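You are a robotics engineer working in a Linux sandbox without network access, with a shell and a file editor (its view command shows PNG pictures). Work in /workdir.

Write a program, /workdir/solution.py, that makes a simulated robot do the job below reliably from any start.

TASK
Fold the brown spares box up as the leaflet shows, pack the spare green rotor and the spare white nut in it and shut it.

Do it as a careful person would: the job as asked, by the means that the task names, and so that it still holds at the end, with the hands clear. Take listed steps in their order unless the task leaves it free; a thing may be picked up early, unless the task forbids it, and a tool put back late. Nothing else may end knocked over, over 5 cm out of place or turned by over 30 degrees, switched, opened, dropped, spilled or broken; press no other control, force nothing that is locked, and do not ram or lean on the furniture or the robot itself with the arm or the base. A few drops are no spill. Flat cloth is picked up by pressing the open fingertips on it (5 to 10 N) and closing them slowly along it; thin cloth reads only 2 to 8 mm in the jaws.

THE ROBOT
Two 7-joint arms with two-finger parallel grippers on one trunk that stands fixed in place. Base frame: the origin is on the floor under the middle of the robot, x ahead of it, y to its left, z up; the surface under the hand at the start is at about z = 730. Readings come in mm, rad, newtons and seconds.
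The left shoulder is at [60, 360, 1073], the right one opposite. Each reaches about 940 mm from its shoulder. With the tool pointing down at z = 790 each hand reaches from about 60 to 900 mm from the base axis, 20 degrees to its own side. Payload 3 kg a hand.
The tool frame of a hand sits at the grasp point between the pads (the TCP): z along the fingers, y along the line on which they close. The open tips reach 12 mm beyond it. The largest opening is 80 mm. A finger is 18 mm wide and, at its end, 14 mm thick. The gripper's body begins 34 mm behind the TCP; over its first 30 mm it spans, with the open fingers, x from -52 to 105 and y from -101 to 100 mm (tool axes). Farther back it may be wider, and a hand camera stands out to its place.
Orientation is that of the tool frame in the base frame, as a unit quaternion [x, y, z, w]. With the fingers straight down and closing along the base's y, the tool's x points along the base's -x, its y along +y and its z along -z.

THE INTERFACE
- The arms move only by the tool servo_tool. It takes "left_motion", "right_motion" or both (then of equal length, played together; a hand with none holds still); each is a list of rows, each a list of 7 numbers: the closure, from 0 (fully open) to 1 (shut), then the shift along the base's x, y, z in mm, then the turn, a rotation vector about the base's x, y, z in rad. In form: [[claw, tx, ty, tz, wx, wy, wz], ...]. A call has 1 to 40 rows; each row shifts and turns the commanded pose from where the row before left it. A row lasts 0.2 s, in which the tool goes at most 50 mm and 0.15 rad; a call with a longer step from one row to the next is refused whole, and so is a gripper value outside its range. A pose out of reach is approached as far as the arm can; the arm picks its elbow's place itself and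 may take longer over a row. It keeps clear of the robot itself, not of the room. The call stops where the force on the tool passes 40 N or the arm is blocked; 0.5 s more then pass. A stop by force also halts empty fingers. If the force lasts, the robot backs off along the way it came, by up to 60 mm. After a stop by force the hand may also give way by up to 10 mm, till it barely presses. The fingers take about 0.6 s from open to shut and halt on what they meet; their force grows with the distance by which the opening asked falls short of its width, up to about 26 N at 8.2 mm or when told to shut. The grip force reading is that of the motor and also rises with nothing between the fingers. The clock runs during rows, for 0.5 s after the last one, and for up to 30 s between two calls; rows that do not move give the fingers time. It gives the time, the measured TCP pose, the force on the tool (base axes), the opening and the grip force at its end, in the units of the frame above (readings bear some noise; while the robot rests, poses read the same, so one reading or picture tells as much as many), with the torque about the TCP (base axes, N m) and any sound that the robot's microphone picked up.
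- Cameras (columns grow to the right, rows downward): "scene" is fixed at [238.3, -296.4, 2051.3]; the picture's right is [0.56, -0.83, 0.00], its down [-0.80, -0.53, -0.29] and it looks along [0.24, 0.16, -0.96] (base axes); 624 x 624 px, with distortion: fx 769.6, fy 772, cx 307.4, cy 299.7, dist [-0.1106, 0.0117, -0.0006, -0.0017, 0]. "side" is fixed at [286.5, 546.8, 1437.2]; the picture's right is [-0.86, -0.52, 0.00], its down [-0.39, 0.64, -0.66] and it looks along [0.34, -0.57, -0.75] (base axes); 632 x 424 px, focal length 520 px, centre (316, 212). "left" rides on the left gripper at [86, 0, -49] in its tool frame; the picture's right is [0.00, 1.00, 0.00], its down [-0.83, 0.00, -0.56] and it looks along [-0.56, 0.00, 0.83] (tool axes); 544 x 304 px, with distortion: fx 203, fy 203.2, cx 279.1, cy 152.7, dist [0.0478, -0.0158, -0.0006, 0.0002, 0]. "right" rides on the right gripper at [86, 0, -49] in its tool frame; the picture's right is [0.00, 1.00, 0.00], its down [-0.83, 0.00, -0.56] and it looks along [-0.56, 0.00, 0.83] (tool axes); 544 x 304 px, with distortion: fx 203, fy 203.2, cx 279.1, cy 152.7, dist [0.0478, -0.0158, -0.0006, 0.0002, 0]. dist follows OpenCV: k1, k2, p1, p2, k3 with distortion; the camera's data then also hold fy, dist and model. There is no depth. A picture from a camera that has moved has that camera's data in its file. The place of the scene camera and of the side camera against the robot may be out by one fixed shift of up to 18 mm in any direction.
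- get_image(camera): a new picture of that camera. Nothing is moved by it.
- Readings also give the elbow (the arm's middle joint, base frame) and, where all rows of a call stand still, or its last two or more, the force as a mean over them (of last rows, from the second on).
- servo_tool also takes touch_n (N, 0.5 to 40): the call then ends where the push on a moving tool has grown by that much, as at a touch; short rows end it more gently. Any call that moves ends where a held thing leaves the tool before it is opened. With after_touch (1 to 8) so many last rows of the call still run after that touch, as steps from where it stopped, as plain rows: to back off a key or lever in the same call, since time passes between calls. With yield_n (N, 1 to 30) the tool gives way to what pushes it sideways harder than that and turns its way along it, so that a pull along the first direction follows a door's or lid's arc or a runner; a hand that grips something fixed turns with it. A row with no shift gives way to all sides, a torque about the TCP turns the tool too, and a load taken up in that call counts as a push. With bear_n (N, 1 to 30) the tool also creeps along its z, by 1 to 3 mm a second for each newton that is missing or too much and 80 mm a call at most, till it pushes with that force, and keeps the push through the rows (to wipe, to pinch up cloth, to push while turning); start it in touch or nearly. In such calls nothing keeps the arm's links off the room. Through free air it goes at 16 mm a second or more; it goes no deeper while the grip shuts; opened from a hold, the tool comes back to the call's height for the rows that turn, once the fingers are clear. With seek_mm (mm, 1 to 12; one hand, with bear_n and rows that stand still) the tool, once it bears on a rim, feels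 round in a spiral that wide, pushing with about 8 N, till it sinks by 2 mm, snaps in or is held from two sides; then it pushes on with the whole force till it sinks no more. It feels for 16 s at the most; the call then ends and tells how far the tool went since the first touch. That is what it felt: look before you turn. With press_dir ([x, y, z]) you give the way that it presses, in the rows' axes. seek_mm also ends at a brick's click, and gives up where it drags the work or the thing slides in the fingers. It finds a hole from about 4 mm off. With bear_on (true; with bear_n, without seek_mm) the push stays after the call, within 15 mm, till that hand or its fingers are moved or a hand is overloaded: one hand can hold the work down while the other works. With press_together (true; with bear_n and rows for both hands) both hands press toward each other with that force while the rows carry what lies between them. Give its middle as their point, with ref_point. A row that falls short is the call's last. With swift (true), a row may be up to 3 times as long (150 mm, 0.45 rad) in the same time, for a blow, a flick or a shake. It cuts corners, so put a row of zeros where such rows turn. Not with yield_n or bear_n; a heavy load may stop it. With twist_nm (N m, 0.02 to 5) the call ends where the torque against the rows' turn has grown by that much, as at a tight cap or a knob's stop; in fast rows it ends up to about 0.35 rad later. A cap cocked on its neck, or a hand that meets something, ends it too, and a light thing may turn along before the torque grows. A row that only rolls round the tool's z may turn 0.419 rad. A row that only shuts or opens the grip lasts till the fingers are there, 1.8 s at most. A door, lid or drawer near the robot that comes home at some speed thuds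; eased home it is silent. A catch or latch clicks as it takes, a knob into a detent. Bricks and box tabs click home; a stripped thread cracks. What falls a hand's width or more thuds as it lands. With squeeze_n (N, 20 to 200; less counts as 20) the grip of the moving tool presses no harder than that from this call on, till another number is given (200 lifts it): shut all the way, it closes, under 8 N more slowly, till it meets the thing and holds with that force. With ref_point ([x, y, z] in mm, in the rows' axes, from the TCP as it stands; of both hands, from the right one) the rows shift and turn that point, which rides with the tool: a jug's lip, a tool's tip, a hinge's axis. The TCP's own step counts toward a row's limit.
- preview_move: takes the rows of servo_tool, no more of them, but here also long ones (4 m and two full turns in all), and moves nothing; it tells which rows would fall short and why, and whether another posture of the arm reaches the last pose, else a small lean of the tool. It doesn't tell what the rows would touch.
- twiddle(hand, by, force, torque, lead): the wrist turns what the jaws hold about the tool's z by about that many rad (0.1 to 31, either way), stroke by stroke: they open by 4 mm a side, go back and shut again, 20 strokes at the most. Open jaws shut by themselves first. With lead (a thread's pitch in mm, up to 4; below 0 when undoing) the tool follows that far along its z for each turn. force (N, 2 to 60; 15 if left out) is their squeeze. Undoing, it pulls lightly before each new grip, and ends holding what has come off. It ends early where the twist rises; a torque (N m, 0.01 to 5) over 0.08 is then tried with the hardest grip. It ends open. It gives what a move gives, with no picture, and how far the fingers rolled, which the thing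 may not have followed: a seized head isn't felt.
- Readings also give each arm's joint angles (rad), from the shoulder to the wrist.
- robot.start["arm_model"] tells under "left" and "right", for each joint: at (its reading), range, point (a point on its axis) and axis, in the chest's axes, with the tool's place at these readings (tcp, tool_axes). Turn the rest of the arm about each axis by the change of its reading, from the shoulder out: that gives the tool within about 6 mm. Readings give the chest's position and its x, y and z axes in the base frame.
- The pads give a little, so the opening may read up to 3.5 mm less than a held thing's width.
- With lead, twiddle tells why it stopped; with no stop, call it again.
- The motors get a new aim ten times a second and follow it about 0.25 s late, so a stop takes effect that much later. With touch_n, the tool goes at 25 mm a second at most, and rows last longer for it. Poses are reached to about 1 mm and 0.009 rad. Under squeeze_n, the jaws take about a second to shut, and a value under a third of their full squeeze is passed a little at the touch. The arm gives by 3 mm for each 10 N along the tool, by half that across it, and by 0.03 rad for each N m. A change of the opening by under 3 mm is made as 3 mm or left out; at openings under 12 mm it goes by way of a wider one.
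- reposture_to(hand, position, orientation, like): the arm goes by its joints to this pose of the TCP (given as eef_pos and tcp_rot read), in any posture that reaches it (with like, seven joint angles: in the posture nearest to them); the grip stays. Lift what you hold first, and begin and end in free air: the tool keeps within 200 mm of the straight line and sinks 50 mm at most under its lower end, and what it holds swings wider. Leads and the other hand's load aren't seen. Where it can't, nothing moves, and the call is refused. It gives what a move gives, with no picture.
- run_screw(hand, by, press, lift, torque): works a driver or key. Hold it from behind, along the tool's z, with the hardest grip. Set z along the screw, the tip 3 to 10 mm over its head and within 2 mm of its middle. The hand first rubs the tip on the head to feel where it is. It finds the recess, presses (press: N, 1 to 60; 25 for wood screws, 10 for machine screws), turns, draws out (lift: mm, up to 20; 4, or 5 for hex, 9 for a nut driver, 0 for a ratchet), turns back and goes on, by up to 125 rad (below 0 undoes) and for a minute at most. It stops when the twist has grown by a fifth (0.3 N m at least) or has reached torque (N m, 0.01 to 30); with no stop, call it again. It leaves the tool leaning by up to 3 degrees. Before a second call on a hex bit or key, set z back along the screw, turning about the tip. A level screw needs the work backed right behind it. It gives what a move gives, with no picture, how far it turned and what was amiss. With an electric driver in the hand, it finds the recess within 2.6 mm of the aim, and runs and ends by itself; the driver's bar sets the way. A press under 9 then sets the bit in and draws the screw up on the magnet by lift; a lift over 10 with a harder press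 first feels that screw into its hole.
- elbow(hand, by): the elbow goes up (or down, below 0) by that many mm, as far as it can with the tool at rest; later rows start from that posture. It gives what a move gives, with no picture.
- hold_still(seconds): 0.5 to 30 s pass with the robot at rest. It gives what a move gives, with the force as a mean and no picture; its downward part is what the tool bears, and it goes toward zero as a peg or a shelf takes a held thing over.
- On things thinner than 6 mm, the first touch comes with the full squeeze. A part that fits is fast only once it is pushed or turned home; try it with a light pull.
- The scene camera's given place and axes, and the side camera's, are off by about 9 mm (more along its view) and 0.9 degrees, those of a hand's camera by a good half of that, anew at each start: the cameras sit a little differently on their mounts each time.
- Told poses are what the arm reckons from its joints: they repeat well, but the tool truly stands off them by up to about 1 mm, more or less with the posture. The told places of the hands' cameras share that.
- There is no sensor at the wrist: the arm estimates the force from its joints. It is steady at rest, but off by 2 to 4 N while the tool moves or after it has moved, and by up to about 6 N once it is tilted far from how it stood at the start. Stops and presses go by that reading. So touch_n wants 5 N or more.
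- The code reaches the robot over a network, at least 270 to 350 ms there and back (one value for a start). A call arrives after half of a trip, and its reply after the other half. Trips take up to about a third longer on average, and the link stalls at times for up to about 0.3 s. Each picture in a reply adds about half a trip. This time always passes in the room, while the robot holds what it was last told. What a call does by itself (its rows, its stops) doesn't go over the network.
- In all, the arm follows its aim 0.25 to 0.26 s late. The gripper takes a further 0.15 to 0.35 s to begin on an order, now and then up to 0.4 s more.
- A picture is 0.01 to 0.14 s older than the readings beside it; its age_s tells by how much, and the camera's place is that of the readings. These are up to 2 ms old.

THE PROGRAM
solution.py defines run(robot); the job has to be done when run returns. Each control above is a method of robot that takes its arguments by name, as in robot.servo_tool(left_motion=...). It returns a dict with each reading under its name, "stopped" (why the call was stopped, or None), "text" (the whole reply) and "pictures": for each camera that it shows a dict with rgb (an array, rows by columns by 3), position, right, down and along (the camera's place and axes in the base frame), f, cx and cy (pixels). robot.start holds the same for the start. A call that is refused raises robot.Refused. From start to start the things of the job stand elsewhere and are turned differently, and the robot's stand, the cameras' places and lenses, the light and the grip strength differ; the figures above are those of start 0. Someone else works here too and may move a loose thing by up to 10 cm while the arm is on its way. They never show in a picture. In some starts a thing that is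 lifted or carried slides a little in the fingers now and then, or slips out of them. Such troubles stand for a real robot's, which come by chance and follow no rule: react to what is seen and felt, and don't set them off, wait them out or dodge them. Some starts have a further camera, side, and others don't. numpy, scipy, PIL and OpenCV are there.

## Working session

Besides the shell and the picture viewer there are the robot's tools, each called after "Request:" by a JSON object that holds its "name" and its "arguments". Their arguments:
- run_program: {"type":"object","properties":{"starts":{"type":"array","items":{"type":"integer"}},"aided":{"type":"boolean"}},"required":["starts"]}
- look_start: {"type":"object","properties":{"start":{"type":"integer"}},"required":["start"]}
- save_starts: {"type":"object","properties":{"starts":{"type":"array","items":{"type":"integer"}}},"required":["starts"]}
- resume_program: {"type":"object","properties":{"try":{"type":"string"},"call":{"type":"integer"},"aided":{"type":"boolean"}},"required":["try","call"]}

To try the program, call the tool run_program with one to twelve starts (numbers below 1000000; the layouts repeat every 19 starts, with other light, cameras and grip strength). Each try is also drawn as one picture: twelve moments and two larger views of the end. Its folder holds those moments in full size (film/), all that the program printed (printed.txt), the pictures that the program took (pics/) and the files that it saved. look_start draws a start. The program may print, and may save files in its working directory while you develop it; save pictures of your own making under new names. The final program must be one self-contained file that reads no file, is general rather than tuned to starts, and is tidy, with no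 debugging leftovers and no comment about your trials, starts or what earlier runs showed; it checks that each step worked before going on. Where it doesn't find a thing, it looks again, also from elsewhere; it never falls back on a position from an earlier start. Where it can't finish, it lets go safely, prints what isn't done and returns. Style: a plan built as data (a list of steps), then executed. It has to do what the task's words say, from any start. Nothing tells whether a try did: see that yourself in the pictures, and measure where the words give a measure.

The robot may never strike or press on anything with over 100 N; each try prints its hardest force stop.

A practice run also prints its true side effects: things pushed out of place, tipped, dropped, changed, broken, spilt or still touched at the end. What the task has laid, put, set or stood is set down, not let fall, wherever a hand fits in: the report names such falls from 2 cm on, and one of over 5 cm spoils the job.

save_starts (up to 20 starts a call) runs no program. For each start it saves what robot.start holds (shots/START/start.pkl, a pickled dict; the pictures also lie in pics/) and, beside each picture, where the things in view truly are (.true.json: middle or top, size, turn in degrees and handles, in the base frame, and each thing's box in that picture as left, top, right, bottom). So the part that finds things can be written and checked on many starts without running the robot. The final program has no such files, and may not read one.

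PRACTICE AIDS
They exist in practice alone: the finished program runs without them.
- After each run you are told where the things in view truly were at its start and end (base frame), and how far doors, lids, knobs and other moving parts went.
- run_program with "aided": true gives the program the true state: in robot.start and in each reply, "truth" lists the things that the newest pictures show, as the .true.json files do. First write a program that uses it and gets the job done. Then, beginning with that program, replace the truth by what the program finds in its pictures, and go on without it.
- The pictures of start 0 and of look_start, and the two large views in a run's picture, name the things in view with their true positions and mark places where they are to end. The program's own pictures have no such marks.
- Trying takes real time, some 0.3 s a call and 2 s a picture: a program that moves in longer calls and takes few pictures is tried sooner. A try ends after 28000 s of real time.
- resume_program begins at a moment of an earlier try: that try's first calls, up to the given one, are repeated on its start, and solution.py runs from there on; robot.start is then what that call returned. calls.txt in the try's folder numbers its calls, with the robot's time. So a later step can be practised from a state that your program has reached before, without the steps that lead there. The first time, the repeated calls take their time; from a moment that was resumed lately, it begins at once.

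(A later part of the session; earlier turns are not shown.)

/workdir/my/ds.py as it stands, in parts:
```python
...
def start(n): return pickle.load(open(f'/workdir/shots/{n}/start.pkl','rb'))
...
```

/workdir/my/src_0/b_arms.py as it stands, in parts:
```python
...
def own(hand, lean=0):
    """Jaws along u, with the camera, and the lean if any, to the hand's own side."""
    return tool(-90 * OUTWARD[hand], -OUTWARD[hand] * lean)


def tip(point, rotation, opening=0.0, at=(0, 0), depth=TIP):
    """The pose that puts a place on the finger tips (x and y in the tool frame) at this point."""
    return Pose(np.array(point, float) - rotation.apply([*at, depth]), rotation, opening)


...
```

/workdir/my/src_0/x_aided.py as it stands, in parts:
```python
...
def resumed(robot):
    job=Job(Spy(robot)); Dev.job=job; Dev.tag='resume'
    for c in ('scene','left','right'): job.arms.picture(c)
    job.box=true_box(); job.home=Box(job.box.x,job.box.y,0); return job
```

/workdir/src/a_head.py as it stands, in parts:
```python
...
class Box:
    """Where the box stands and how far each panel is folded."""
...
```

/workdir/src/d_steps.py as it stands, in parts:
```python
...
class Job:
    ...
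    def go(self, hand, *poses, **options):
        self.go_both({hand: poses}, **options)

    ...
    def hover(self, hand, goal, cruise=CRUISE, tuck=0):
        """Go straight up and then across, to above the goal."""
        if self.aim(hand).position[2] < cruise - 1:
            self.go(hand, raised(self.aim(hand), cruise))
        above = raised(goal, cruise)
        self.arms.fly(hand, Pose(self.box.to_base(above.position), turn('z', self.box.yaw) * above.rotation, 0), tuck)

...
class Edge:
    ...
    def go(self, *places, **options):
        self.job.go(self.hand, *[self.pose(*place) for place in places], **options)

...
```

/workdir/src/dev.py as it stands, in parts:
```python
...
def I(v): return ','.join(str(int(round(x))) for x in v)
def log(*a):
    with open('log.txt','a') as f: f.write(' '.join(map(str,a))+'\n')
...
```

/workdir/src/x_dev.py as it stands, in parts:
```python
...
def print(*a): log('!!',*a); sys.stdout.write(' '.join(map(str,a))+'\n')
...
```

```bash
cd /workdir && C=170 my/L 400 | grep -v "^\[.*|$" | head -150
```

```text
/workdir/runs/080_start5
>> survey at 423,-3 y-21.5 err 0.7,0.2,0.0
== stand the far side up
== slide to 445,0 [-13, -5, 45]
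[28] slide  L -16,119,15 e 3,-2,7 F 5,-2,18 | box=-25,-4 y-16
[30] slide  L -19,120,30 e 0,0,0 F -1,1,-1 | box=-26,-4 y-16
[31] lift_off  L -19,201,125 e 0,0,0 F 0,0,0 R 75,-150,220 e 0,0,0 F -1,0,-1 | box=-26,-4 y-16
[38] stand_back  L 65,300,192 e 0,0,0 F -1,-1,-1 R 65,-140,192 e 0,0,0 F -2,-2,1 | box=-26,-4 y-16
>> at 420,-4 y-16.4 err 0.8,0.0,-0.2 q0.97 clicks 0
== slide to 445,0 [-13, -5, 45]
[48] slide  L -17,120,15 e 2,-1,7 F 3,1,19 | box=-25,-3 y-14
[49] slide  L -19,121,30 e 0,0,0 F -1,0,0 | box=-26,-3 y-14
[51] lift_off  L -19,200,126 e 0,0,0 F -1,0,1 R 65,-140,192 e 0,0,0 F 0,-2,0 | box=-26,-3 y-14
[57] stand_back  L 66,300,192 e 0,0,0 F -1,0,0 R 65,-140,192 e 0,0,0 F -2,0,-1 | box=-26,-3 y-14
>> at 420,-3 y-14.0 err 0.9,-0.0,-0.1 q0.97 clicks 0
== slide to 445,0 [-13, -5, 45]
[68] slide  L -16,119,15 e 3,-1,7 F 3,0,20 | box=-25,-3 y-13
[69] slide  L -19,121,30 e 0,0,0 F -1,1,-2 | box=-26,-2 y-13
[71] lift_off  L -19,201,126 e 0,0,0 F -2,-2,0 R 65,-140,192 e 0,0,0 F 0,-2,2 | box=-26,-2 y-13
[77] stand_back  L 65,300,192 e 0,0,0 F -1,-2,0 R 65,-140,192 e 0,0,0 F 0,0,1 | box=-26,-2 y-13
>> at 420,-2 y-12.6 err 0.8,0.0,0.2 q0.97 clicks 0
[100] pry  R 130,-49,56 e 3,-2,2 F 6,-4,2 | RS=61 box=-2,0 y-0
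[102] pry  R 166,-47,54 e 0,0,0 F 0,-1,-1 | RS=28 box=-2,0 y-0
[103] sweep  R 163,-48,20 e -1,0,0 F -1,-1,1 | box=-2,0 y-0
[107] sweep  R 75,-47,38 e 4,0,7 F 10,2,9 | RS=142 RF=-14 RB=-13 box=-2,0 y-0
[110] sweep  R 121,-48,90 e -1,-1,0 F -2,-2,-1 | RS=74 RF=-6 RB=-6 box=-2,0 y-0
[112] lift_off  L -57,104,125 e 0,0,0 F 0,-1,0 R 122,-48,125 e -1,-1,0 F -1,-1,-1 | box=-2,0 y-0
[118] stand_back  L 90,300,192 e 0,0,0 F -2,0,0 R 90,-140,192 e 0,0,0 F 0,0,0 | box=-2,0 y-0
>> at 419,-2 y-12.9 err 0.6,0.1,-0.0 RS=70(74) q0.86 clicks 0
== stand the near side up
== slide to 445,0 [-13, -5, 45]
[131] slide  L -18,120,15 e 1,-1,7 F 1,2,20 | box=-27,-2 y-12
[132] slide  L -20,121,30 e -1,0,0 F -1,0,0 | box=-27,-2 y-12
[134] lift_off  L -19,200,125 e 0,0,0 F -1,-1,0 R 32,-158,192 e 0,0,0 F 0,-2,1 | box=-27,-2 y-12
[142] stand_back  L 65,300,192 e 0,0,0 F -1,0,-1 R 65,-140,192 e 0,0,0 F -1,0,0 | box=-27,-2 y-12
>> at 419,-2 y-12.2 err 1.3,0.5,-0.1 q0.86 clicks 0
== slide to 445,0 [-13, -5, 45]
[152] slide  L -17,120,15 e 2,-1,7 F 1,2,20 | box=-25,-2 y-11
[154] slide  L -19,122,30 e 0,1,0 F 0,-1,0 | box=-26,-2 y-11
[155] lift_off  L -19,201,125 e 0,0,0 F -2,0,0 R 65,-140,192 e 0,0,0 F 0,-1,0 | box=-26,-2 y-11
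[161] stand_back  L 65,300,192 e 0,0,0 F -2,-1,1 R 65,-140,192 e 0,0,0 F 0,0,0 | box=-26,-2 y-11
>> at 420,-2 y-11.1 err 1.3,0.0,-0.1 q0.86 clicks 0
== slide to 445,0 [-13, -5, 45]
[172] slide  L -18,120,15 e 1,-1,7 F -2,2,18 | box=-24,-2 y-10
[173] slide  L -19,121,30 e 0,0,0 F -2,1,0 | box=-25,-2 y-10
[175] lift_off  L -19,200,125 e 0,0,0 F -2,-1,1 R 65,-140,191 e 0,0,0 F 0,-1,-1 | box=-25,-2 y-10
[181] stand_back  L 66,300,191 e 1,0,-1 F -2,-1,-1 R 65,-140,192 e 0,0,0 F -1,0,0 | box=-25,-2 y-10
>> at 421,-2 y-9.9 err 1.3,0.3,-0.0 q0.85 clicks 0
[203] pry  L -130,49,56 e -2,1,0 F -8,3,2 | LS=60 box=3,0 y-0
[204] pry  L -166,48,54 e 1,1,0 F 1,1,1 | LS=27 box=3,0 y-0
[207] sweep  L -164,47,20 e 0,0,1 F -1,1,0 | box=2,0 y-0
[211] sweep  L -74,47,37 e -4,-1,5 F -14,2,16 | LS=143 LF=-16 LB=-16 box=3,0 y-0
[214] sweep  L -123,47,91 e 0,-1,1 F -1,1,-1 | LS=74 LF=-8 LB=-8 box=3,0 y-0
[216] lift_off  L -123,128,126 e 0,0,1 F -2,-1,0 R 74,-32,125 e 0,0,0 F 0,-1,-1 | box=2,0 y-0
[223] stand_back  L 89,300,192 e 0,0,0 F -1,-1,0 R 89,-140,192 e 0,0,1 F 0,0,-1 | box=2,0 y-0
>> at 423,-2 y-10.2 err 0.4,-0.2,0.1 LS=74(74) q0.84 clicks 0
== turn the front ears in
== slide to 505,20 [38, -15, 17]
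[235] slide  L -54,107,15 e -35,-14,7 F -3,0,0 stopped in row 5 (left hand): the force on the tool passed its limit at 40 N | box=-57,-17 y-9
[237] slide  R -20,-175,192 e 0,0,0 F -1,0,-2 | box=-57,-17 y-9
[238] slide  L -20,119,15 e -1,-2,7 F -10,-1,19 | box=-25,-10 y-8
[240] slide  L -19,121,29 e 0,0,-1 F -1,0,-1 | box=-24,-10 y-8
[242] lift_off  L -19,200,125 e 0,0,0 F -1,1,0 R -21,-175,192 e -1,-1,0 F 0,0,-1 | box=-24,-10 y-8
[248] stand_back  L 5,300,192 e 0,0,0 F -2,2,-1 R 5,-140,192 e 0,0,0 F 0,0,-1 | box=-24,-10 y-8
>> at 481,10 y-7.9 err 0.3,-0.1,0.1 q0.86 clicks 0
== slide to 505,20 [38, -15, 17]
[258] slide  L -19,118,15 e 0,-3,7 F -4,-5,17 | box=-19,-6 y-6
[260] slide  L -19,121,31 e 0,0,1 F 0,-1,-2 | box=-19,-5 y-6
[262] lift_off  L -19,200,126 e 0,0,1 F -2,0,0 R 5,-141,191 e 0,-1,0 F -1,0,-2 | box=-19,-5 y-6
[268] stand_back  L 5,300,192 e 0,0,0 F -3,0,0 R 5,-140,192 e 0,0,0 F -2,-2,0 | box=-19,-5 y-6
>> at 487,14 y-6.4 err 0.7,-0.7,-0.2 q0.86 clicks 0
== slide to 505,20 [38, -15, 17]
[278] slide  L -19,117,15 e 0,-4,7 F -6,-2,18 | box=-17,-5 y-6
[279] slide  L -19,121,31 e 0,1,1 F -1,0,-2 | box=-16,-4 y-6
[281] lift_off  L -18,201,126 e 1,0,1 F -1,0,2 R 5,-140,192 e 0,0,0 F -2,1,-1 | box=-16,-4 y-6
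[287] stand_back  L 6,300,192 e 0,0,0 F -1,-1,0 R 5,-140,192 e 0,0,0 F -2,0,-1 | box=-16,-4 y-6
>> at 489,16 y-5.6 err 0.1,0.1,0.1 q0.87 clicks 0
[306] swing_ear  R -52,-81,48 e 0,0,0 F 0,-1,0 | LS=86 LF=114
[309] swing_ear  R -61,-132,101 e -1,0,0 F -1,-1,-2 | LS=74 LF=58
[317] swing_ear  R 52,-81,48 e 0,0,1 F 0,-2,2 | RS=86 RF=114
[320] swing_ear  R 59,-132,102 e -1,0,0 F 1,-1,-1 | RS=74 RF=57
>> at 489,16 y-5.6 err 0.0,0.3,0.1 LF=61(58) RF=61(57) q0.89 clicks 0
== roll the front wall over the ears
[359] roll_front_wall  R 0,-186,66 e 0,-2,0 F -1,-6,-1 | FW=22 WT=11 IW=10
[361] roll_front_wall  R -1,-214,21 e -1,0,1 F -1,-2,1 | FW=4 WT=-1 IW=-0
[362] roll_front_wall  (l F -5,5,10) R 7,-221,19 e -43,1,-13 F 0,-2,-1 w44.2 stopped in row 3 (left hand): the force on the tool passed its limit at 40 N | box=1,6 y1
[364] roll_front_wall  L -17,121,15 e 3,0,10 F 1,5,24 | box=0,6 y1
[368] roll_front_wall  R 50,-222,31 e 0,0,0 F -2,1,-3 w44.2 | box=0,6 y1
[371] roll_front_wall  R 50,-185,84 e 0,0,0 F -1,-1,-1 w44.2 | box=0,6 y1
[373] roll_front_wall  R 49,-125,99 e -1,0,0 F -2,0,1 w44.2 | box=0,6 y1
[375] roll_front_wall  R 50,-96,94 e 0,-1,0 F 0,0,0 w44.2 | box=0,6 y1
[377] roll_front_wall  R 50,-82,63 e 0,-1,0 F 0,-1,1 w44.2 | box=0,6 y1
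[378] roll_front_wall  R 50,-78,56 e 0,-1,0 F -2,0,0 w44.5 | box=0,6 y1
[380] roll_front_wall  R 50,-78,62 e 0,-1,0 F -1,0,0 w44.2 | box=0,6 y1
[382] roll_front_wall  R 50,-81,62 e 0,0,0 F 0,-1,-1 w44.2 | box=0,6 y1
[384] roll_front_wall  R 51,-81,62 e 1,0,0 F -2,0,-1 w44.2 | box=0,6 y1
[386] roll_front_wall  R 50,-81,62 e 0,0,0 F -1,-1,1 w44.2 | box=0,6 y1
[387] roll_front_wall  R 50,-69,62 e 0,0,0 F 0,0,0 w44.2 | box=0,6 y1
[389] roll_front_wall  R 51,-68,63 e 1,0,0 F -1,0,-1 w60.2 | box=0,6 y1
[391] roll_front_wall  R 49,-73,50 e -1,-2,2 F -5,-5,4 w58.1 | RS=78 RF=56 box=0,6 y1
[393] roll_front_wall  R 50,-71,33 e 0,0,0 F -1,-1,0 w42.2 | RS=74 RF=57 box=5,7 y3
[395] roll_front_wall  R 51,-82,19 e 1,0,0 F 0,-1,-2 w13.3 | box=5,7 y3 R:cam-RF-0
[397] roll_front_wall  R 51,-85,20 e 1,0,0 F 0,0,-1 | box=5,7 y3
[400] roll_front_wall  R 50,-86,82 e 0,-1,0 F 0,-2,-2 w24.1 | box=5,7 y3
[402] roll_front_wall  R 50,-84,69 e 0,0,1 F -1,-2,-1 | box=5,7 y3
[405] roll_front_wall  R 50,-84,52 e 0,0,0 F -1,0,0 | box=5,7 y3
[407] lift_off  L -21,201,125 e -1,0,0 F -1,-1,0 R 51,-84,124 e 1,0,-1 F -2,-1,-2 | box=4,7 y3
[415] stand_back  L 22,300,192 e 1,0,1 F -2,0,0 R 21,-140,192 e 0,0,0 F -1,-1,-1 | box=4,7 y3
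>> at 495,22 y-2.8 err 1.0,-0.7,0.1 FW=0(4) WT=-11(-1) IW=15(-1) LS=74(74) RS=73(74) LF=58(57) RF=59(57) q0.89 clicks 0
[441] engage  R 0,-186,15 e 0,0,3 F -1,-1,6 | FW=0
[443] engage  R -1,-214,14 e -1,0,0 F -2,-1,0 | FW=4
[449] roll_front_wall  R -1,-185,67 e -1,-1,0 F 2,-3,-2 | FW=25 WT=9 IW=8 box=-1,1 y-0 t1
[451] roll_front_wall  R -1,-215,20 e -1,-1,0 F -2,1,0 | FW=6 WT=-0 IW=0
[456] roll_front_wall  R 49,-222,32 e -1,0,0 F -1,0,-1 w43.9 | FW=12 WT=2 box=3,3 y2
[459] roll_front_wall  R 49,-185,84 e -1,-1,1 F -6,-6,2 w43.2 | FW=31 WT=23 IW=14 LS=72 box=3,3 y2
[461] roll_front_wall  R 48,-125,101 e -2,0,2 F -3,-2,2 w43.5 | FW=60 WT=46 IW=12 RS=64 RF=74 LS=64 LF=74 box=3,3 y2
[463] roll_front_wall  R 49,-95,96 e -1,1,2 F -4,-2,2 w43.9 | FW=79 WT=48 RF=93 LF=93 box=3,3 y2
[465] roll_front_wall  R 49,-77,71 e -1,5,7 F -4,6,12 w44.9 | FW=86 WT=70 IW=15 RS=78 RF=119 LS=79 LF=119 box=3,3 y2
[467] roll_front_wall  R 48,-73,62 e -2,4,7 F -5,2,12 w44.5 | FW=88 WT=82 IW=13 RS=89 RF=125 LS=89 LF=124 box=3,3 y2
[468] roll_front_wall  R 48,-75,64 e -2,2,2 F -3,0,5 w43.9 | FW=86 WT=84 IW=10 RS=87 RF=117 LS=87 LF=116 box=3,3 y2
[470] roll_front_wall  R 49,-79,65 e -1,2,3 F -1,2,3 w44.2 | FW=81 WT=86 RF=102 LF=100 box=3,3 y2
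[472] roll_front_wall  R 49,-79,65 e -1,2,3 F 1,1,4 w44.2 | WT=88 RF=93 LF=92 box=3,3 y2
[474] roll_front_wall  R 49,-78,64 e -1,3,2 F -1,3,4 w44.5 | RF=89 LF=89 box=3,3 y2
[475] roll_front_wall  R 49,-69,64 e -1,0,1 F 0,-3,2 w43.9 | FW=89 WT=84 IW=8 RF=95 LF=95 box=3,3 y2
[477] roll_front_wall  R 49,-68,63 e -1,0,1 F -2,-1,2 w60.2 | FW=91 RF=97 LF=97 box=3,3 y2
[480] roll_front_wall  R 49,-71,50 e -1,1,2 F -1,-1,5 w57.5 | FW=88 WT=97 IW=13 RS=90 RF=90 LS=90 LF=90 box=3,3 y2
[481] roll_front_wall  R 49,-69,36 e -1,2,3 F 0,0,4 w42.5 | IW=33 box=3,3 y2
[484] roll_front_wall  R 49,-78,21 e -1,4,2 F -2,5,3 w20.1 | WT=83 IW=82 box=3,2 y1
[487] roll_front_wall  R 49,-84,22 e -1,2,2 F -3,3,4 w9.2 | FW=90 WT=72 IW=108 RS=88 LS=88 box=3,2 y1
[490] roll_front_wall  R 49,-84,82 e -1,1,1 F -1,0,0 w24.1 | WT=76 IW=103 box=3,2 y1
[492] roll_front_wall  R 49,-84,70 e -1,0,1 F -1,0,0 | box=3,2 y1
[494] roll_front_wall  (l F 1,2,25) R 49,-82,63 e -1,2,11 F -6,-4,26 heard: click, click | WT=87 IW=92 box=3,2 y1
[496] lift_off  L -19,201,125 e 0,-1,0 F -1,-1,0 R 49,-84,125 e -1,0,0 F -1,0,0 | box=2,2 y1
[505] stand_back  L 15,300,192 e 0,0,1 F -1,0,0 R 15,-140,191 e 0,0,0 F -2,-1,-1 | box=2,2 y1
>> at 500,23 y-1.6 err 2.6,-0.7,0.2 FW=86(89) WT=110(88) IW=76(92) LS=90(89) RS=90(89) LF=89(90) RF=87(90) q0.93 clicks 2
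== turn the back ears in
== slide to 490,20 [23, -31, 4]
[523] reach  L -17,120,23 e 0,0,0 F -1,0,0 | box=-3,1 y-0
[524] pin  L -18,120,15 e 1,-1,7 F -2,2,20 | box=-3,1 y-0
[526] slide  L -14,121,15 e 5,0,7 F 6,4,16 | box=2,2 y-1
>> at 491,21 y-0.6 err 1.9,-0.4,0.1 q0.94 clicks 2
[540] reach  R -1,-88,70 e -1,0,0 F -1,0,0 | box=-2,0 y-0
[542] pin  R -1,-89,63 e 0,0,6 F -1,0,16 | box=-2,0 y-0
[546] reach  L -142,128,45 e 0,0,0 F -1,1,1 | box=-2,0 y-0
[551] swing_ear  L -77,50,46 e 0,0,1 F -1,0,0 | LB=171 box=-2,0 y-0
[554] swing_ear  L -60,132,102 e 0,0,1 F -2,1,0 | LB=89 box=-2,0 y-0
[555] hover  L -60,133,125 e 0,1,0 F 0,1,0 | box=-2,0 y-0
[560] reach  L 142,128,46 e 0,0,1 F -2,0,4 | box=-2,0 y-0
[564] swing_ear  L 76,50,46 e -1,0,0 F -7,1,1 | RB=172
[567] swing_ear  L 59,133,102 e -1,1,0 F -2,-1,1 | RB=90
```

```bash
cd /workdir && C=170 my/L 400 | grep -v "^\[.*|$" | tail -n +151 | grep -v "lift_off\|stand_back\|hover\|reach" | head -30; grep -n -A26 "^def square_up" my/src_0/d_steps.py; cat my/D my/C
```

```text
>> at 491,20 y-0.9 err 1.8,-0.7,0.2 LB=87(89) RB=90(90) q0.96 clicks 2
== bend the far wing up
[588] pin  R -15,174,17 e 2,1,8 F -1,-1,14 w70.0 | box=-2,1 y-0
[589] pin  R -15,174,17 e 2,2,11 F -1,0,19 w70.0 | box=-2,1 y-0
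[595] engage  L 124,270,16 e -1,-1,5 F -6,0,13 | box=-2,1 y-0
[597] engage  L 153,270,16 e 0,0,0 F -2,-1,1 | box=-2,1 y-0
[598] engage  L 152,270,14 e -1,0,0 F 0,-1,0 | box=-2,1 y-0
[599] engage  L 152,270,14 e -1,0,0 F 0,-1,0 | box=-2,1 y-0
[600] engage  L 152,270,15 e -1,0,1 F 0,0,1 | box=-2,1 y-0
[602] engage  L 143,271,16 e 3,0,2 F 6,1,0 | RW=2 box=-2,2 y-0
[605] pry  L 118,270,49 e 0,0,0 F 1,2,0 (r F -5,-1,20) | RW=14 box=-1,2 y1
[606] pry  L 153,270,48 e 0,-1,1 F -1,1,1 | box=-1,2 y1
[608] sweep  L 150,270,17 e 0,0,0 F -1,0,2 | box=-1,2 y1
[612] sweep  L 68,270,20 e 1,-1,4 F -2,-2,10 | RW=172 box=-1,2 y1
[615] sweep  L 116,270,83 e -1,-1,1 F -2,1,0 | RW=91 box=-1,2 y1
>> at 491,20 y-0.3 err 2.3,-0.7,0.2 RW=90(91) q0.95 clicks 2
== bend the near wing up
[634] pin  R 15,174,17 e 1,1,9 F -3,1,14 w70.0 | box=-2,2 y0
[635] pin  R 15,174,17 e 2,2,11 F -4,-2,20 w70.0 | box=-2,2 y0
!! While trying to bend the near wing up: the left arm has no way there: it found no way there; nothing moved
>> at 490,20 y-0.2 err 1.5,-0.7,-0.2 LW=0(0) q0.96 clicks 2
!! While trying to bend the near wing up: the left arm has no way there: it found no way there; nothing moved
>> at 490,20 y-0.3 err 1.0,-0.9,-0.3 LW=2(0) q0.95 clicks 2
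!! While trying to bend the near wing up: the left arm has no way there: it found no way there; nothing moved
>> at 490,19 y-0.2 err 1.8,-0.7,-0.2 LW=1(0) q0.95 clicks 2
!! While trying to bend the near wing up: the left arm has no way there: it found no way there; nothing moved
>> at 490,18 y-0.1 err 1.8,-0.6,-0.1 LW=0(0) q0.96 clicks 2
!! Stopped: could not bend the near wing up. Not done: bend the near wing up; bend the flap up; pack the rotor; pack the nut; raise the back wall; shut the lid.
166:def square_up(job):
167-    """Slide the blank, under both hands, to where it lies square and has room all round."""
168-    spots = {'left': np.array([0, 230, CARD]), 'right': np.array([0, -40, CARD])}
169-    goals = {hand: job.box.from_base(job.home.to_base(spots[hand])) for hand in HANDS}
170-
171-    def poses(places, rise):
172-        return {hand: [tip(places[hand] + (0, 0, rise), turn('z', -job.box.yaw) * own(hand))] for hand in HANDS}
173-    for hand, (above,) in poses(spots, 8).items():
174-        job.hover(hand, above)
175-    job.go_both(poses(spots, 8))
176-    job.go_both(poses(spots, -7), step=5)
177-    job.go_both(poses(goals, -7), step=10)
178-    job.go_both(poses(goals, 20), step=10)
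179-    job.box = Box(job.home.x, job.home.y, 0, job.box.angles)
180-
181-
182-def fold_side(job, s):
183-    """The holder's palm must stay clear of the side that is swept over and of the one that already stands."""
184-    if s == FAR:
185-        job.pin('left', (-55, 28, CARD), own('left', 16), at=(TIP_HALF_WIDTH, 0))
186-    else:
187-        job.pin('right', (76, -30, CARD), tool(180))
188-    worker = 'right' if s == FAR else 'left'
189-    edge = Edge(job, worker, (96.5 * s, -45 * s), (s, 0), 48.5, own(worker, 12))
190-    edge.fold(job.box.angles[f'{END[s]} side'], 152, dig=2)
191-
192-
#!/usr/bin/env python3
# my/D t0 t1 [try]: both hands' readings
import sys,glob,pickle,numpy as np
sys.path.insert(0,'/workdir'); import kin
d=sorted(glob.glob('/workdir/runs/'+(sys.argv[3] if len(sys.argv)>3 else '')+'*'))[-1]
f=open(d+'/data.pkl','rb'); I=lambda v:','.join(f'{x:.0f}' for x in v)
st=pickle.load(open('/workdir/shots/0/start.pkl','rb')); A={h:kin.Arm(st,h) for h in ('left','right')}
while True:
    try: r,aim,w=pickle.load(f)
    except EOFError: break
    if float(sys.argv[1])<=r['t']<=float(sys.argv[2]):
        g=kin.arm_gap(A,{h:r[h+'_joint angles'] for h in A})
        print(f"{r['t']:.1f}",w,*[f"| {np.round(r[h+'_eef_pos'],1).tolist()} F {I(r[h+'_force'])} q {I(np.degrees(r[h+'_joint angles']))}" for h in A],f'{g[0]:.0f}',g[1],r['stopped'] or '')
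#!/bin/bash
# call number of the last call that ended at or before time $1 in try $2
d=$(ls -d /workdir/runs/${2:-*}* | tail -1); awk -v t=$1 '$2<=t+0.6{l=$0} END{print l}' $d/calls.txt
```

```bash
cd /workdir && grep -h -B1 "passed its limit" runs/*/log.txt | cut -c1-170 | tail -70
```

```text
--
[105] RF90  R 75,-111,33 e 8,-15,5 F 16,-33,8 | RS=112 RF=41 FW=-18 WT=10 IW=4 BW=3 box=-5,7,8 y-3 t4  R:fing-RF1
[106] RF135  R 72,-108,34 e 10,-40,6 F -2,2,-2 stopped in row 2 (right hand): the force on the tool passed its limit at 45 N (the readings are from after the | RS=81 RF=2
--
[238] f  R 51,-70,59 e -1,0,7 F -5,-2,14 w48.6 f1 | LS=90 RS=89 FW=49 WT=107 IW=6 box=0,1,1 y-1 
[239] g  R 52,-71,60 e 0,-2,17 F -2,-2,5 w42.2 f1 stopped in row 3 (right hand): the force on the tool passed its limit at 43 N (the readings are from after the | LS=83 R
[242] h  R 53,-70,60 e 1,3,25 F -1,-1,3 w38.4 f1 stopped in row 7 (right hand): the force on the tool passed its limit at 45 N (the readings are from after the | LS=80 RS
[244] i  R 54,-74,58 e 2,5,30 F -1,-5,4 w29.1 f2 stopped in row 8 (right hand): the force on the tool passed its limit at 48 N (the readings are from after the | RF=100 F
[247] j  R 55,-81,41 e 3,1,15 F -4,-4,7 w19.8 f10 stopped in row 12 (right hand): the force on the tool passed its limit at 44 N (the readings are from after th | LS=75 R
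--
[237] h  R 0,-71,65 e 0,-1,16 F -9,-12,35 w44.1 f0 | RS=79 RF=144 RB=120 WT=65 box=1,5,1 y-1  L:body-RS0 L:body-RB-4 L:body-LB-6
[238] i  R 1,-70,67 e 1,3,28 F -3,-4,4 w42.6 f0 stopped in row 2 (right hand): the force on the tool passed its limit at 45 N (the readings are from after the | LS=78 LF=
[240] j  R 3,-68,67 e 3,9,35 F -3,0,6 w30.0 f0 stopped in row 8 (right hand): the force on the tool passed its limit at 47 N (the readings are from after the | LS=81 RS=8
--
[233] g  R -1,-76,66 e -1,-1,10 F -7,-11,22 w42.4 f0 | LF=121 RF=124 IW=15 box=0,0,1 y-2 
[234] h  R 0,-76,66 e 0,-1,18 F -2,-3,1 w43.7 f0 stopped in row 2 (right hand): the force on the tool passed its limit at 46 N (the readings are from after the | RF=122 W
[236] i  R 1,-72,67 e 1,2,25 F -3,-2,6 w37.4 f0 stopped in row 7 (right hand): the force on the tool passed its limit at 46 N (the readings are from after the | LF=119 RF
[239] j  R 1,-69,64 e 1,8,31 F -1,1,1 w29.8 f1 stopped in row 8 (right hand): the force on the tool passed its limit at 50 N (the readings are from after the | LS=86 RS=8
[241] k  R 2,-70,65 e 2,11,37 F -2,0,3 w22.0 f0 stopped in row 8 (right hand): the force on the tool passed its limit at 53 N (the readings are from after the | LF=111 RF
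--
[11] press  L 1,230,16 e 1,0,8 F -1,1,1 R -1,-40,15 e -1,0,8 F -1,0,1 w0.8 f0 stopped in row 3 (right hand): the force on the tool passed its limit at 40 N (the readings 
--
[156] h  R 50,-74,59 e 0,3,11 F -7,1,21 w43.9 f1 | LS=92 RS=92 LF=122 RF=125 WT=87 IW=12 box=1,1,1 y-1 
[158] i  R 52,-71,61 e 2,4,19 F 0,0,-1 w50.7 f0 stopped in row 3 (right hand): the force on the tool passed its limit at 46 N (the readings are from after the | LS=90 RS=
--
  edge 46.7
[215] arc  R 53,-200,24 e 1,-16,-17 F 0,-1,-1 stopped in row 5 (left hand): the force on the tool passed its limit at 40 N (the readings are from after the  | IW=1 box=0,
--
[163] f  R 50,-75,66 e 0,4,12 F -5,7,21 w31.2 f7 | LS=80 RS=80 LF=127 RF=128 FW=89 box=0,0,1 y-2 
[164] g  R 52,-72,67 e 2,7,20 F 2,-1,1 w31.9 f0 stopped in row 3 (right hand): the force on the tool passed its limit at 40 N (the readings are from after the | LF=104 RF
[167] h  R 53,-73,69 e 3,7,29 F -1,-4,5 w29.4 f2 stopped in row 8 (right hand): the force on the tool passed its limit at 47 N (the readings are from after the | LS=78 RS
[169] i  R 55,-71,70 e 5,11,39 F 2,2,3 w17.5 f1 stopped in row 7 (right hand): the force on the tool passed its limit at 44 N (the readings are from after the | LF=89 RF=
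[171] j  R 55,-70,71 e 5,12,48 F -2,-1,2 w17.5 f0 stopped in row 8 (right hand): the force on the tool passed its limit at 46 N (the readings are from after the |  box=3,
[173] pinch  R 57,-72,70 e 7,13,47 F -1,-7,7 w8.4 f0 stopped in row 2 (right hand): the force on the tool passed its limit at 60 N (the readings are from after the | LF=9
[174] free  R 58,-72,70 e 8,13,-32 F 0,-1,2 w19.2 f0 stopped in row 2 (right hand): the force on the tool passed its limit at 45 N (the readings are from after the | LF=8
--
[455] 90  L 0,-29,79 e 0,0,13 F -10,1,34 | WT=87 BW=51 LW=130 RW=130 box=0,-9,1 y-2  L:cam-LID-5
[456] 92  L 0,-28,80 e 0,0,19 F -2,1,9 stopped in row 1 (left hand): the force on the tool passed its limit at 43 N (the readings are from after the  | WT=83 LW=122 RW=12
--
[455] tuck  R 2,-91,66 e 2,-5,-5 F 3,-13,-18 | BW=88 LID=69 FL=78 box=1,-4,1 y-2  R:fing-FL-3
[456] 80  L 2,-15,108 e 2,11,22 F 0,0,5 R 3,-96,65 e 3,-5,-6 F -1,-3,-7 stopped in row 3 (left hand): the force on the tool passed its limit at 47 N (the readings are fro
--
[73] engage  L -166,44,13 e -1,-1,0 F 0,-1,1 |
[76] engage  L -155,45,13 e -3,0,0 F 0,-1,0 stopped in row 6 (right hand): the force on the tool passed its limit at 40 N (the readings are from after the stop); the comm
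TROUBLE stopped in row 6 (right hand): the force on the tool passed its limit at 40 N (the readings are from after the stop); the commanded pose is now the measured one
--
  reposture
[149] reach  (l F -2,-2,0) R -141,-127,54 e 1,1,7 F 2,-1,-3 stopped in row 3 (left hand): the force on the tool passed its limit at 40 N |
TROUBLE stopped in row 3 (left hand): the force on the tool passed its limit at 40 N (th
--
[348] engage  L -153,270,16 e 0,0,0 F -2,-1,0 |
[349] engage  L -152,271,14 e 1,0,0 F -4,1,1 w9.1 (r F -2,-1,0) stopped in row 1 (left hand): the force on the tool passed its limit at 40 N |
TROUBLE stopped in row 1 (left hand): the force on the tool passed its limit at 40 N (th
--
[430] sweep  L 0,362,16 e 0,0,0 F -2,-1,0 |
[435] sweep  L 1,281,20 e 1,1,7 F 1,0,3 (r F -2,0,-3) stopped in row 18 (left hand): the force on the tool passed its limit at 40 N | FL=169
TROUBLE stopped in row 18 (left hand): the force on the tool passed its limit at 40 N (t
--
  reposture
[565] reach  L 0,305,37 e 0,0,10 F -2,-1,-1 w56.0 (r F -2,1,-3) stopped in row 5 (left hand): the force on the tool passed its limit at 40 N |
TROUBLE stopped in row 5 (left hand): the force on the tool passed its limit at 40 N (th
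--
[234] pin  L -18,120,15 e 1,0,7 F -4,3,18 |
[235] slide  L -54,107,15 e -35,-14,7 F -3,0,0 stopped in row 5 (left hand): the force on the tool passed its limit at 40 N | box=-57,-17 y-9
--
[295] reach  L -16,120,23 e 1,0,0 F -2,1,2 |
[296] pin  L -18,120,15 e 1,-1,7 F -1,0,2 stopped in row 3 (left hand): the force on the tool passed its limit at 40 N |
--
[361] roll_front_wall  R -1,-214,21 e -1,0,1 F -1,-2,1 | FW=4 WT=-1 IW=-0
[362] roll_front_wall  (l F -5,5,10) R 7,-221,19 e -43,1,-13 F 0,-2,-1 w44.2 stopped in row 3 (left hand): the force on the tool passed its limit at 40 N | box=1,6 y1
```

```bash
cd /workdir && for w in "232 238" "293 299" "358 365"; do my/D $w | cut -c1-230; echo; done; python3 - <<'E'
import pickle,numpy as np
st=pickle.load(open('/workdir/shots/0/start.pkl','rb'))
print(np.degrees(st['arm_model']['left']['range']).round().tolist())
E
grep -n "stopped\|40 N" runs/080_start5/calls.txt | cut -c1-400 | head; ls runs/080_start5
```

```text
232.1 reach | [428.2, 118.5, 753.2] F -1,-1,0 q -25,40,47,139,-71,30,72 | [484.8, -155.2, 922.2] F -1,-1,-1 q -60,12,85,142,-20,39,-40 187 l7/l7 
233.7 pin | [426.9, 119.5, 745.0] F -4,4,18 q -24,41,46,139,-72,30,73 | [484.6, -155.0, 922.4] F 0,-1,-1 q -60,12,85,142,-20,39,-40 188 l7/l7 
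235.4 slide | [451.4, 126.9, 745.3] F -3,0,-0 q -25,42,45,136,-69,30,72 | [484.9, -154.9, 922.2] F -1,0,-2 q -60,12,85,142,-20,39,-40 192 l7/l7 stopped in row 5 (left hand): the force on the tool passed its limit at 40 N (the read
236.6 slide | [451.6, 127.0, 745.3] F -3,-0,-1 q -25,42,45,136,-69,30,72 | [484.9, -155.0, 922.2] F -1,-0,-2 q -60,12,85,142,-20,39,-40 192 l7/l7 

294.7 reach | [484.8, 137.2, 753.1] F -2,2,2 q -26,42,45,133,-65,32,66 | [510.1, -120.1, 921.7] F 1,-1,-1 q -41,18,68,134,-25,42,-44 166 l7/l7 
296.1 pin | [483.1, 137.5, 745.3] F -1,0,2 q -25,43,44,132,-66,31,67 | [510.1, -120.0, 921.6] F -0,-0,-1 q -41,18,68,134,-25,42,-44 168 l7/l7 stopped in row 3 (left hand): the force on the tool passed its limit at 40 N (the readin
297.2 pin | [483.2, 137.5, 745.3] F -1,0,1 q -25,43,44,132,-66,31,67 | [510.1, -120.0, 921.6] F 0,-0,-1 q -41,18,68,134,-25,42,-44 167 l7/l7 
298.5 pin | [483.1, 137.5, 745.1] F -3,2,20 q -25,43,44,132,-67,31,67 | [509.8, -120.0, 921.8] F 0,-0,-0 q -41,18,68,134,-25,42,-44 167 l7/l7 

358.6 roll_front_wall | [483.0, 138.0, 745.1] F -4,4,26 q -25,43,44,133,-67,31,68 | [470.8, -168.8, 796.3] F -1,-6,-1 q -24,26,42,142,-45,24,-117 209 l6/l7 
360.6 roll_front_wall | [483.0, 137.9, 745.1] F -4,4,26 q -25,43,44,132,-67,31,68 | [467.5, -196.6, 750.6] F -1,-2,1 q -19,32,31,141,-56,19,-112 236 l6/l6 
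362.1 roll_front_wall | [484.5, 139.1, 745.3] F -4,6,10 q -25,43,44,132,-66,31,67 | [474.6, -204.2, 748.9] F -0,-2,-1 q -20,32,31,140,-56,19,-113 244 l6/l6 stopped in row 3 (left hand): the force on the tool passed its limit at 40
363.5 roll_front_wall | [484.1, 138.6, 745.1] F 1,4,24 q -24,43,43,133,-67,30,68 | [474.2, -204.3, 749.1] F -1,-2,-1 q -20,32,31,140,-56,19,-113 244 l6/l6 

[[-164.0, 164.0], [-99.0, 99.0], [-164.0, 164.0], [6.0, 174.0], [-164.0, 164.0], [-33.0, 179.0], [-209.0, 119.0]]
calls.txt
data.pkl
eyes.pkl
film
film.png
log.txt
look01.pkl
look02.pkl
look03.pkl
look04.pkl
look05.pkl
look06.pkl
look07.pkl
look08.pkl
look09.pkl
look10.pkl
look11.pkl
look12.pkl
look13.pkl
look14.pkl
look15.pkl
look16.pkl
look17.pkl
look18.pkl
look19.pkl
look20.pkl
look21.pkl
look22.pkl
pics
printed.txt
solution.py
```

```bash
cd /workdir && python3 dry.py 490,20 "near wing" "far wing" -f 2>&1 | tail -14; my/D 630 640 | cut -c1-230; grep -n -i "refus\|no way" runs/080_start5/calls.txt | head -3; my/C 635.5
```

```text
    flyr<pictures_from [ 520. -150.  950.] [-53.  14.  78. 134. -20.  45. -51.] [ 181. -386. 1375.]
    flyr<stand_back  [ 510. -120.  922.] [-40.  19.  68. 134. -26.  42. -43.] [ 208. -386. 1363.]
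    flyl<stand_back  [510. 320. 922.] [-89.  30.  92. 143. -43.  47. -54.] [ 146.  515. 1348.]
survey                    18s  sink 52 (flyl<pictures_from)
    flyr<pin         [475. 195. 855.] [ 12.  47.  43. 103. -34.  30. -20.] [ 314. -247. 1244.]
    flyl<engage      [615. 290. 855.] [-52.  38.  56. 125. -32.  37. -66.] [ 256.  498. 1294.]
    flyr<stand_back  [ 510. -120.  922.] [-40.  19.  68. 134. -26.  42. -43.] [ 208. -386. 1363.]
    flyl<stand_back  [510. 320. 922.] [-89.  30.  92. 143. -43.  47. -54.] [ 146.  515. 1348.]
    flyr<pin         [505. 195. 855.] [ 13.  49.  41.  99. -31.  32. -25.] [ 319. -244. 1234.]
    flyl<engage      [365. 290. 855.] [-108.   29.   98.  170.  -46.   23.  -55.] [  93.  520. 1356.]
    flyr<stand_back  [ 510. -120.  922.] [-40.  19.  68. 134. -26.  42. -43.] [ 208. -386. 1363.]
    flyl<stand_back  [510. 320. 922.] [-89.  30.  92. 143. -43.  47. -54.] [ 146.  515. 1348.]
bend the near wing up     37s  lim 5 (reachl4)
total 91
632.6 reach | [514.9, 320.4, 922.0] F -0,1,-2 q -88,30,91,142,-43,47,-55 | [507.3, 195.4, 754.9] F -3,-1,-1 q 19,59,34,93,-35,25,-24 105 l7/l6 
634.2 pin | [514.7, 320.4, 922.2] F -0,1,-1 q -88,30,91,142,-43,47,-55 | [506.9, 194.2, 747.0] F -3,1,14 q 19,60,33,93,-35,24,-24 109 l7/l6 
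635.2 pin | [514.7, 320.2, 922.3] F -0,1,-1 q -88,30,91,142,-43,47,-55 | [506.9, 194.2, 746.9] F -4,-2,20 q 19,60,33,93,-35,24,-24 109 l7/l6 
637.5 lift_off | [515.3, 399.9, 921.7] F -0,-0,0 q -97,33,90,142,-46,48,-64 | [505.0, 191.9, 855.2] F -1,-3,0 q 14,48,40,99,-30,31,-25 155 l7/l7 
303 635.2 s servo_tool
```

```bash
cd /workdir && cat > src/t.py <<'E'
def run(robot):
    job=resumed(robot,'080'); job.box=Box(490,20,0,job.box.angles)
    for v in (268,240):
      for lean in (12,0):
        for u in (-80,-95,-105,-115,-125,-135,-145,-155,-165):
            try:
                job.hover('left',tip((u,v,9),own('left',lean)))
                log('ok',v,lean,u,I(np.degrees(job.arms.reading['left_joint angles'])))
            except Trouble as t:
                log('no',v,lean,u); break
        job.hover('left',tip((-80,v,9),own('left',lean)))
        for z in (60,20):
            job.go('left',tip((-80,v,z),own('left',lean)))
            r=robot.preview_move(left_motion=[[1,-10,0,0,0,0,0]]*12); log(z,r['text'][:300])
E
./B t
```

```text
(no output)
```

Request:
{"name": "resume_program", "arguments": {"try": "080_start5", "call": 303, "aided": true}}

```text
start 5: the program ran to its end; ended at 676 s after 42 calls; force stops 3, the hardest at 40 N; side effects: spares box lid is still touched; picture: runs/081_start5/film.png
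truly, at the start (base frame, mm): brown spares box middle [422.0, -3.0, 731.0], turned -21.0 degrees; spare green rotor middle [435.0, -359.0, 746.0], turned 50.0 degrees; brown spares box inside top [423.0, -1.0, 733.0], turned -21.0 degrees; spare white nut middle [461.0, -451.0, 743.0], turned 20.0 degrees; grey tray middle [440.0, -393.0, 735.0], turned 20.0 degrees; brown spares box right back ear middle [575.0, 58.0, 731.0], turned to 0.0 degrees (shut 90.0, open 0.0); brown spares box right side middle [534.0, -47.0, 731.0], turned to 0.0 degrees (shut 90.0, open 0.0); brown spares box back wall middle [463.0, 102.0, 731.0], turned to -0.0 degrees (shut 90.0, open 0.0); brown spares box right lid wing middle [607.0, 165.0, 731.0], turned to 0.0 degrees (shut 90.0, open 0.0); spares box leaflet middle [800.0, -19.0, 863.0], turned -82.0 degrees; brown spares box lid middle [503.0, 203.0, 731.0], turned to 0.0 degrees (shut 90.0, open 0.0); brown spares box right front ear middle [492.0, -154.0, 731.0], turned to -0.0 degrees (shut 90.0, open 0.0); brown spares box left back ear middle [351.0, 146.0, 731.0], turned to 0.0 degrees (shut 90.0, open 0.0); brown spares box front wall middle [381.0, -108.0, 731.0], turned to -0.0 degrees (shut 90.0, open 0.0); yellow t-shirt middle [829.0, -403.0, 765.0], its own corners (two of the hem, then the upper outer ends) [[910.0, -407.0, 732.0], [834.0, -426.0, 731.0], [813.0, -304.0, 731.0], [890.0, -476.0, 733.0]], the middle of its top edge [738.0, -350.0, 732.0], 17% lying open; brown spares box left side middle [310.0, 41.0, 731.0], turned to 0.0 degrees (shut 90.0, open 0.0)
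truly, at the end (base frame, mm): brown spares box middle [490.0, 22.0, 732.0], turned 0.0 degrees; spare green rotor middle [435.0, -359.0, 746.0], turned 50.0 degrees; brown spares box inside top [490.0, 23.0, 733.0], turned 0.0 degrees; spare white nut middle [461.0, -451.0, 743.0], turned 20.0 degrees; brown spares box left lid wing middle [380.0, 247.0, 732.0], turned to 0.2 degrees (shut 90.0, open 0.0); brown spares box lid middle [491.0, 243.0, 731.0], turned to 0.0 degrees (shut 90.0, open 0.0); brown spares box back wall middle [490.0, 135.0, 731.0], turned to -0.0 degrees (shut 90.0, open 0.0); brown spares box right lid wing middle [582.0, 246.0, 750.0], turned to 90.8 degrees (shut 90.0, open 0.0); brown spares box right back ear middle [560.0, 107.0, 756.0], turned to 89.9 degrees (shut 90.0, open 0.0); brown spares box left back ear middle [420.0, 108.0, 756.0], turned to 88.8 degrees (shut 90.0, open 0.0); brown spares box lid flap middle [491.0, 347.0, 732.0], turned to 0.0 degrees (shut 90.0, open 0.0); brown spares box right side middle [586.0, 21.0, 756.0], turned to 89.1 degrees (shut 90.0, open 0.0); brown spares box left side middle [393.0, 22.0, 756.0], turned to 89.1 degrees (shut 90.0, open 0.0); brown spares box inner wall middle [489.0, -60.0, 756.0], turned to 91.5 degrees (shut 90.0, open 0.0); brown spares box wall top middle [489.0, -64.0, 780.0], turned to 87.7 degrees (shut 90.0, open 0.0); brown spares box front wall middle [489.0, -68.0, 756.0], turned to 89.4 degrees (shut 90.0, open 0.0)
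truly, parts that move: brown spares box right back ear turns from 90 (shut) to 0 (open) degrees: 0 at the start, -13.4 to 172 on the way, 89.9 at the end; brown spares box right side turns from 90 (shut) to 0 (open) degrees: 0 at the start, 0 to 142.2 on the way, 89.1 at the end; brown spares box back wall turns from 90 (shut) to 0 (open) degrees: -0 at the start, -0.1 to 1.1 on the way, -0 at the end; brown spares box right lid wing turns from 90 (shut) to 0 (open) degrees: 0 at the start, 0 to 172 on the way, 90.8 at the end; brown spares box lid turns from 90 (shut) to 0 (open) degrees: 0 at the start, 0 to 0 on the way, 0 at the end; brown spares box right front ear turns from 90 (shut) to 0 (open) degrees: -0 at the start, -13.5 to 124.7 on the way, 89.6 at the end; brown spares box left back ear turns from 90 (shut) to 0 (open) degrees: 0 at the start, -15.8 to 171.2 on the way, 88.8 at the end; brown spares box front wall turns from 90 (shut) to 0 (open) degrees: -0 at the start, -0 to 90.8 on the way, 89.4 at the end
```

```bash
cd /workdir && C=330 my/L | grep -v "^\["
```

```text
/workdir/runs/081_start5
ok 268 12 -80 -95,29,88,162,-45,25,-55
ok 268 12 -95 -99,29,91,165,-46,24,-54
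ok 268 12 -105 -102,29,93,166,-47,24,-54
no 268 12 -115
60 every row is in reach
20 every row is in reach
ok 268 0 -80 -91,30,90,159,-58,36,-38
ok 268 0 -95 -95,30,93,162,-59,36,-37
ok 268 0 -105 -98,31,96,163,-60,36,-37
no 268 0 -115
60 every row is in reach
20 every row is in reach
ok 240 12 -80 -89,30,86,161,-48,25,-48
ok 240 12 -95 -93,30,89,164,-49,24,-47
ok 240 12 -105 -96,30,91,165,-50,24,-47
no 240 12 -115
60 every row is in reach
20 every row is in reach
ok 240 0 -80 -85,30,89,158,-58,36,-34
ok 240 0 -95 -88,30,92,161,-59,36,-33
ok 240 0 -105 -91,30,94,162,-59,36,-32
no 240 0 -115
60 every row is in reach
20 every row is in reach
```

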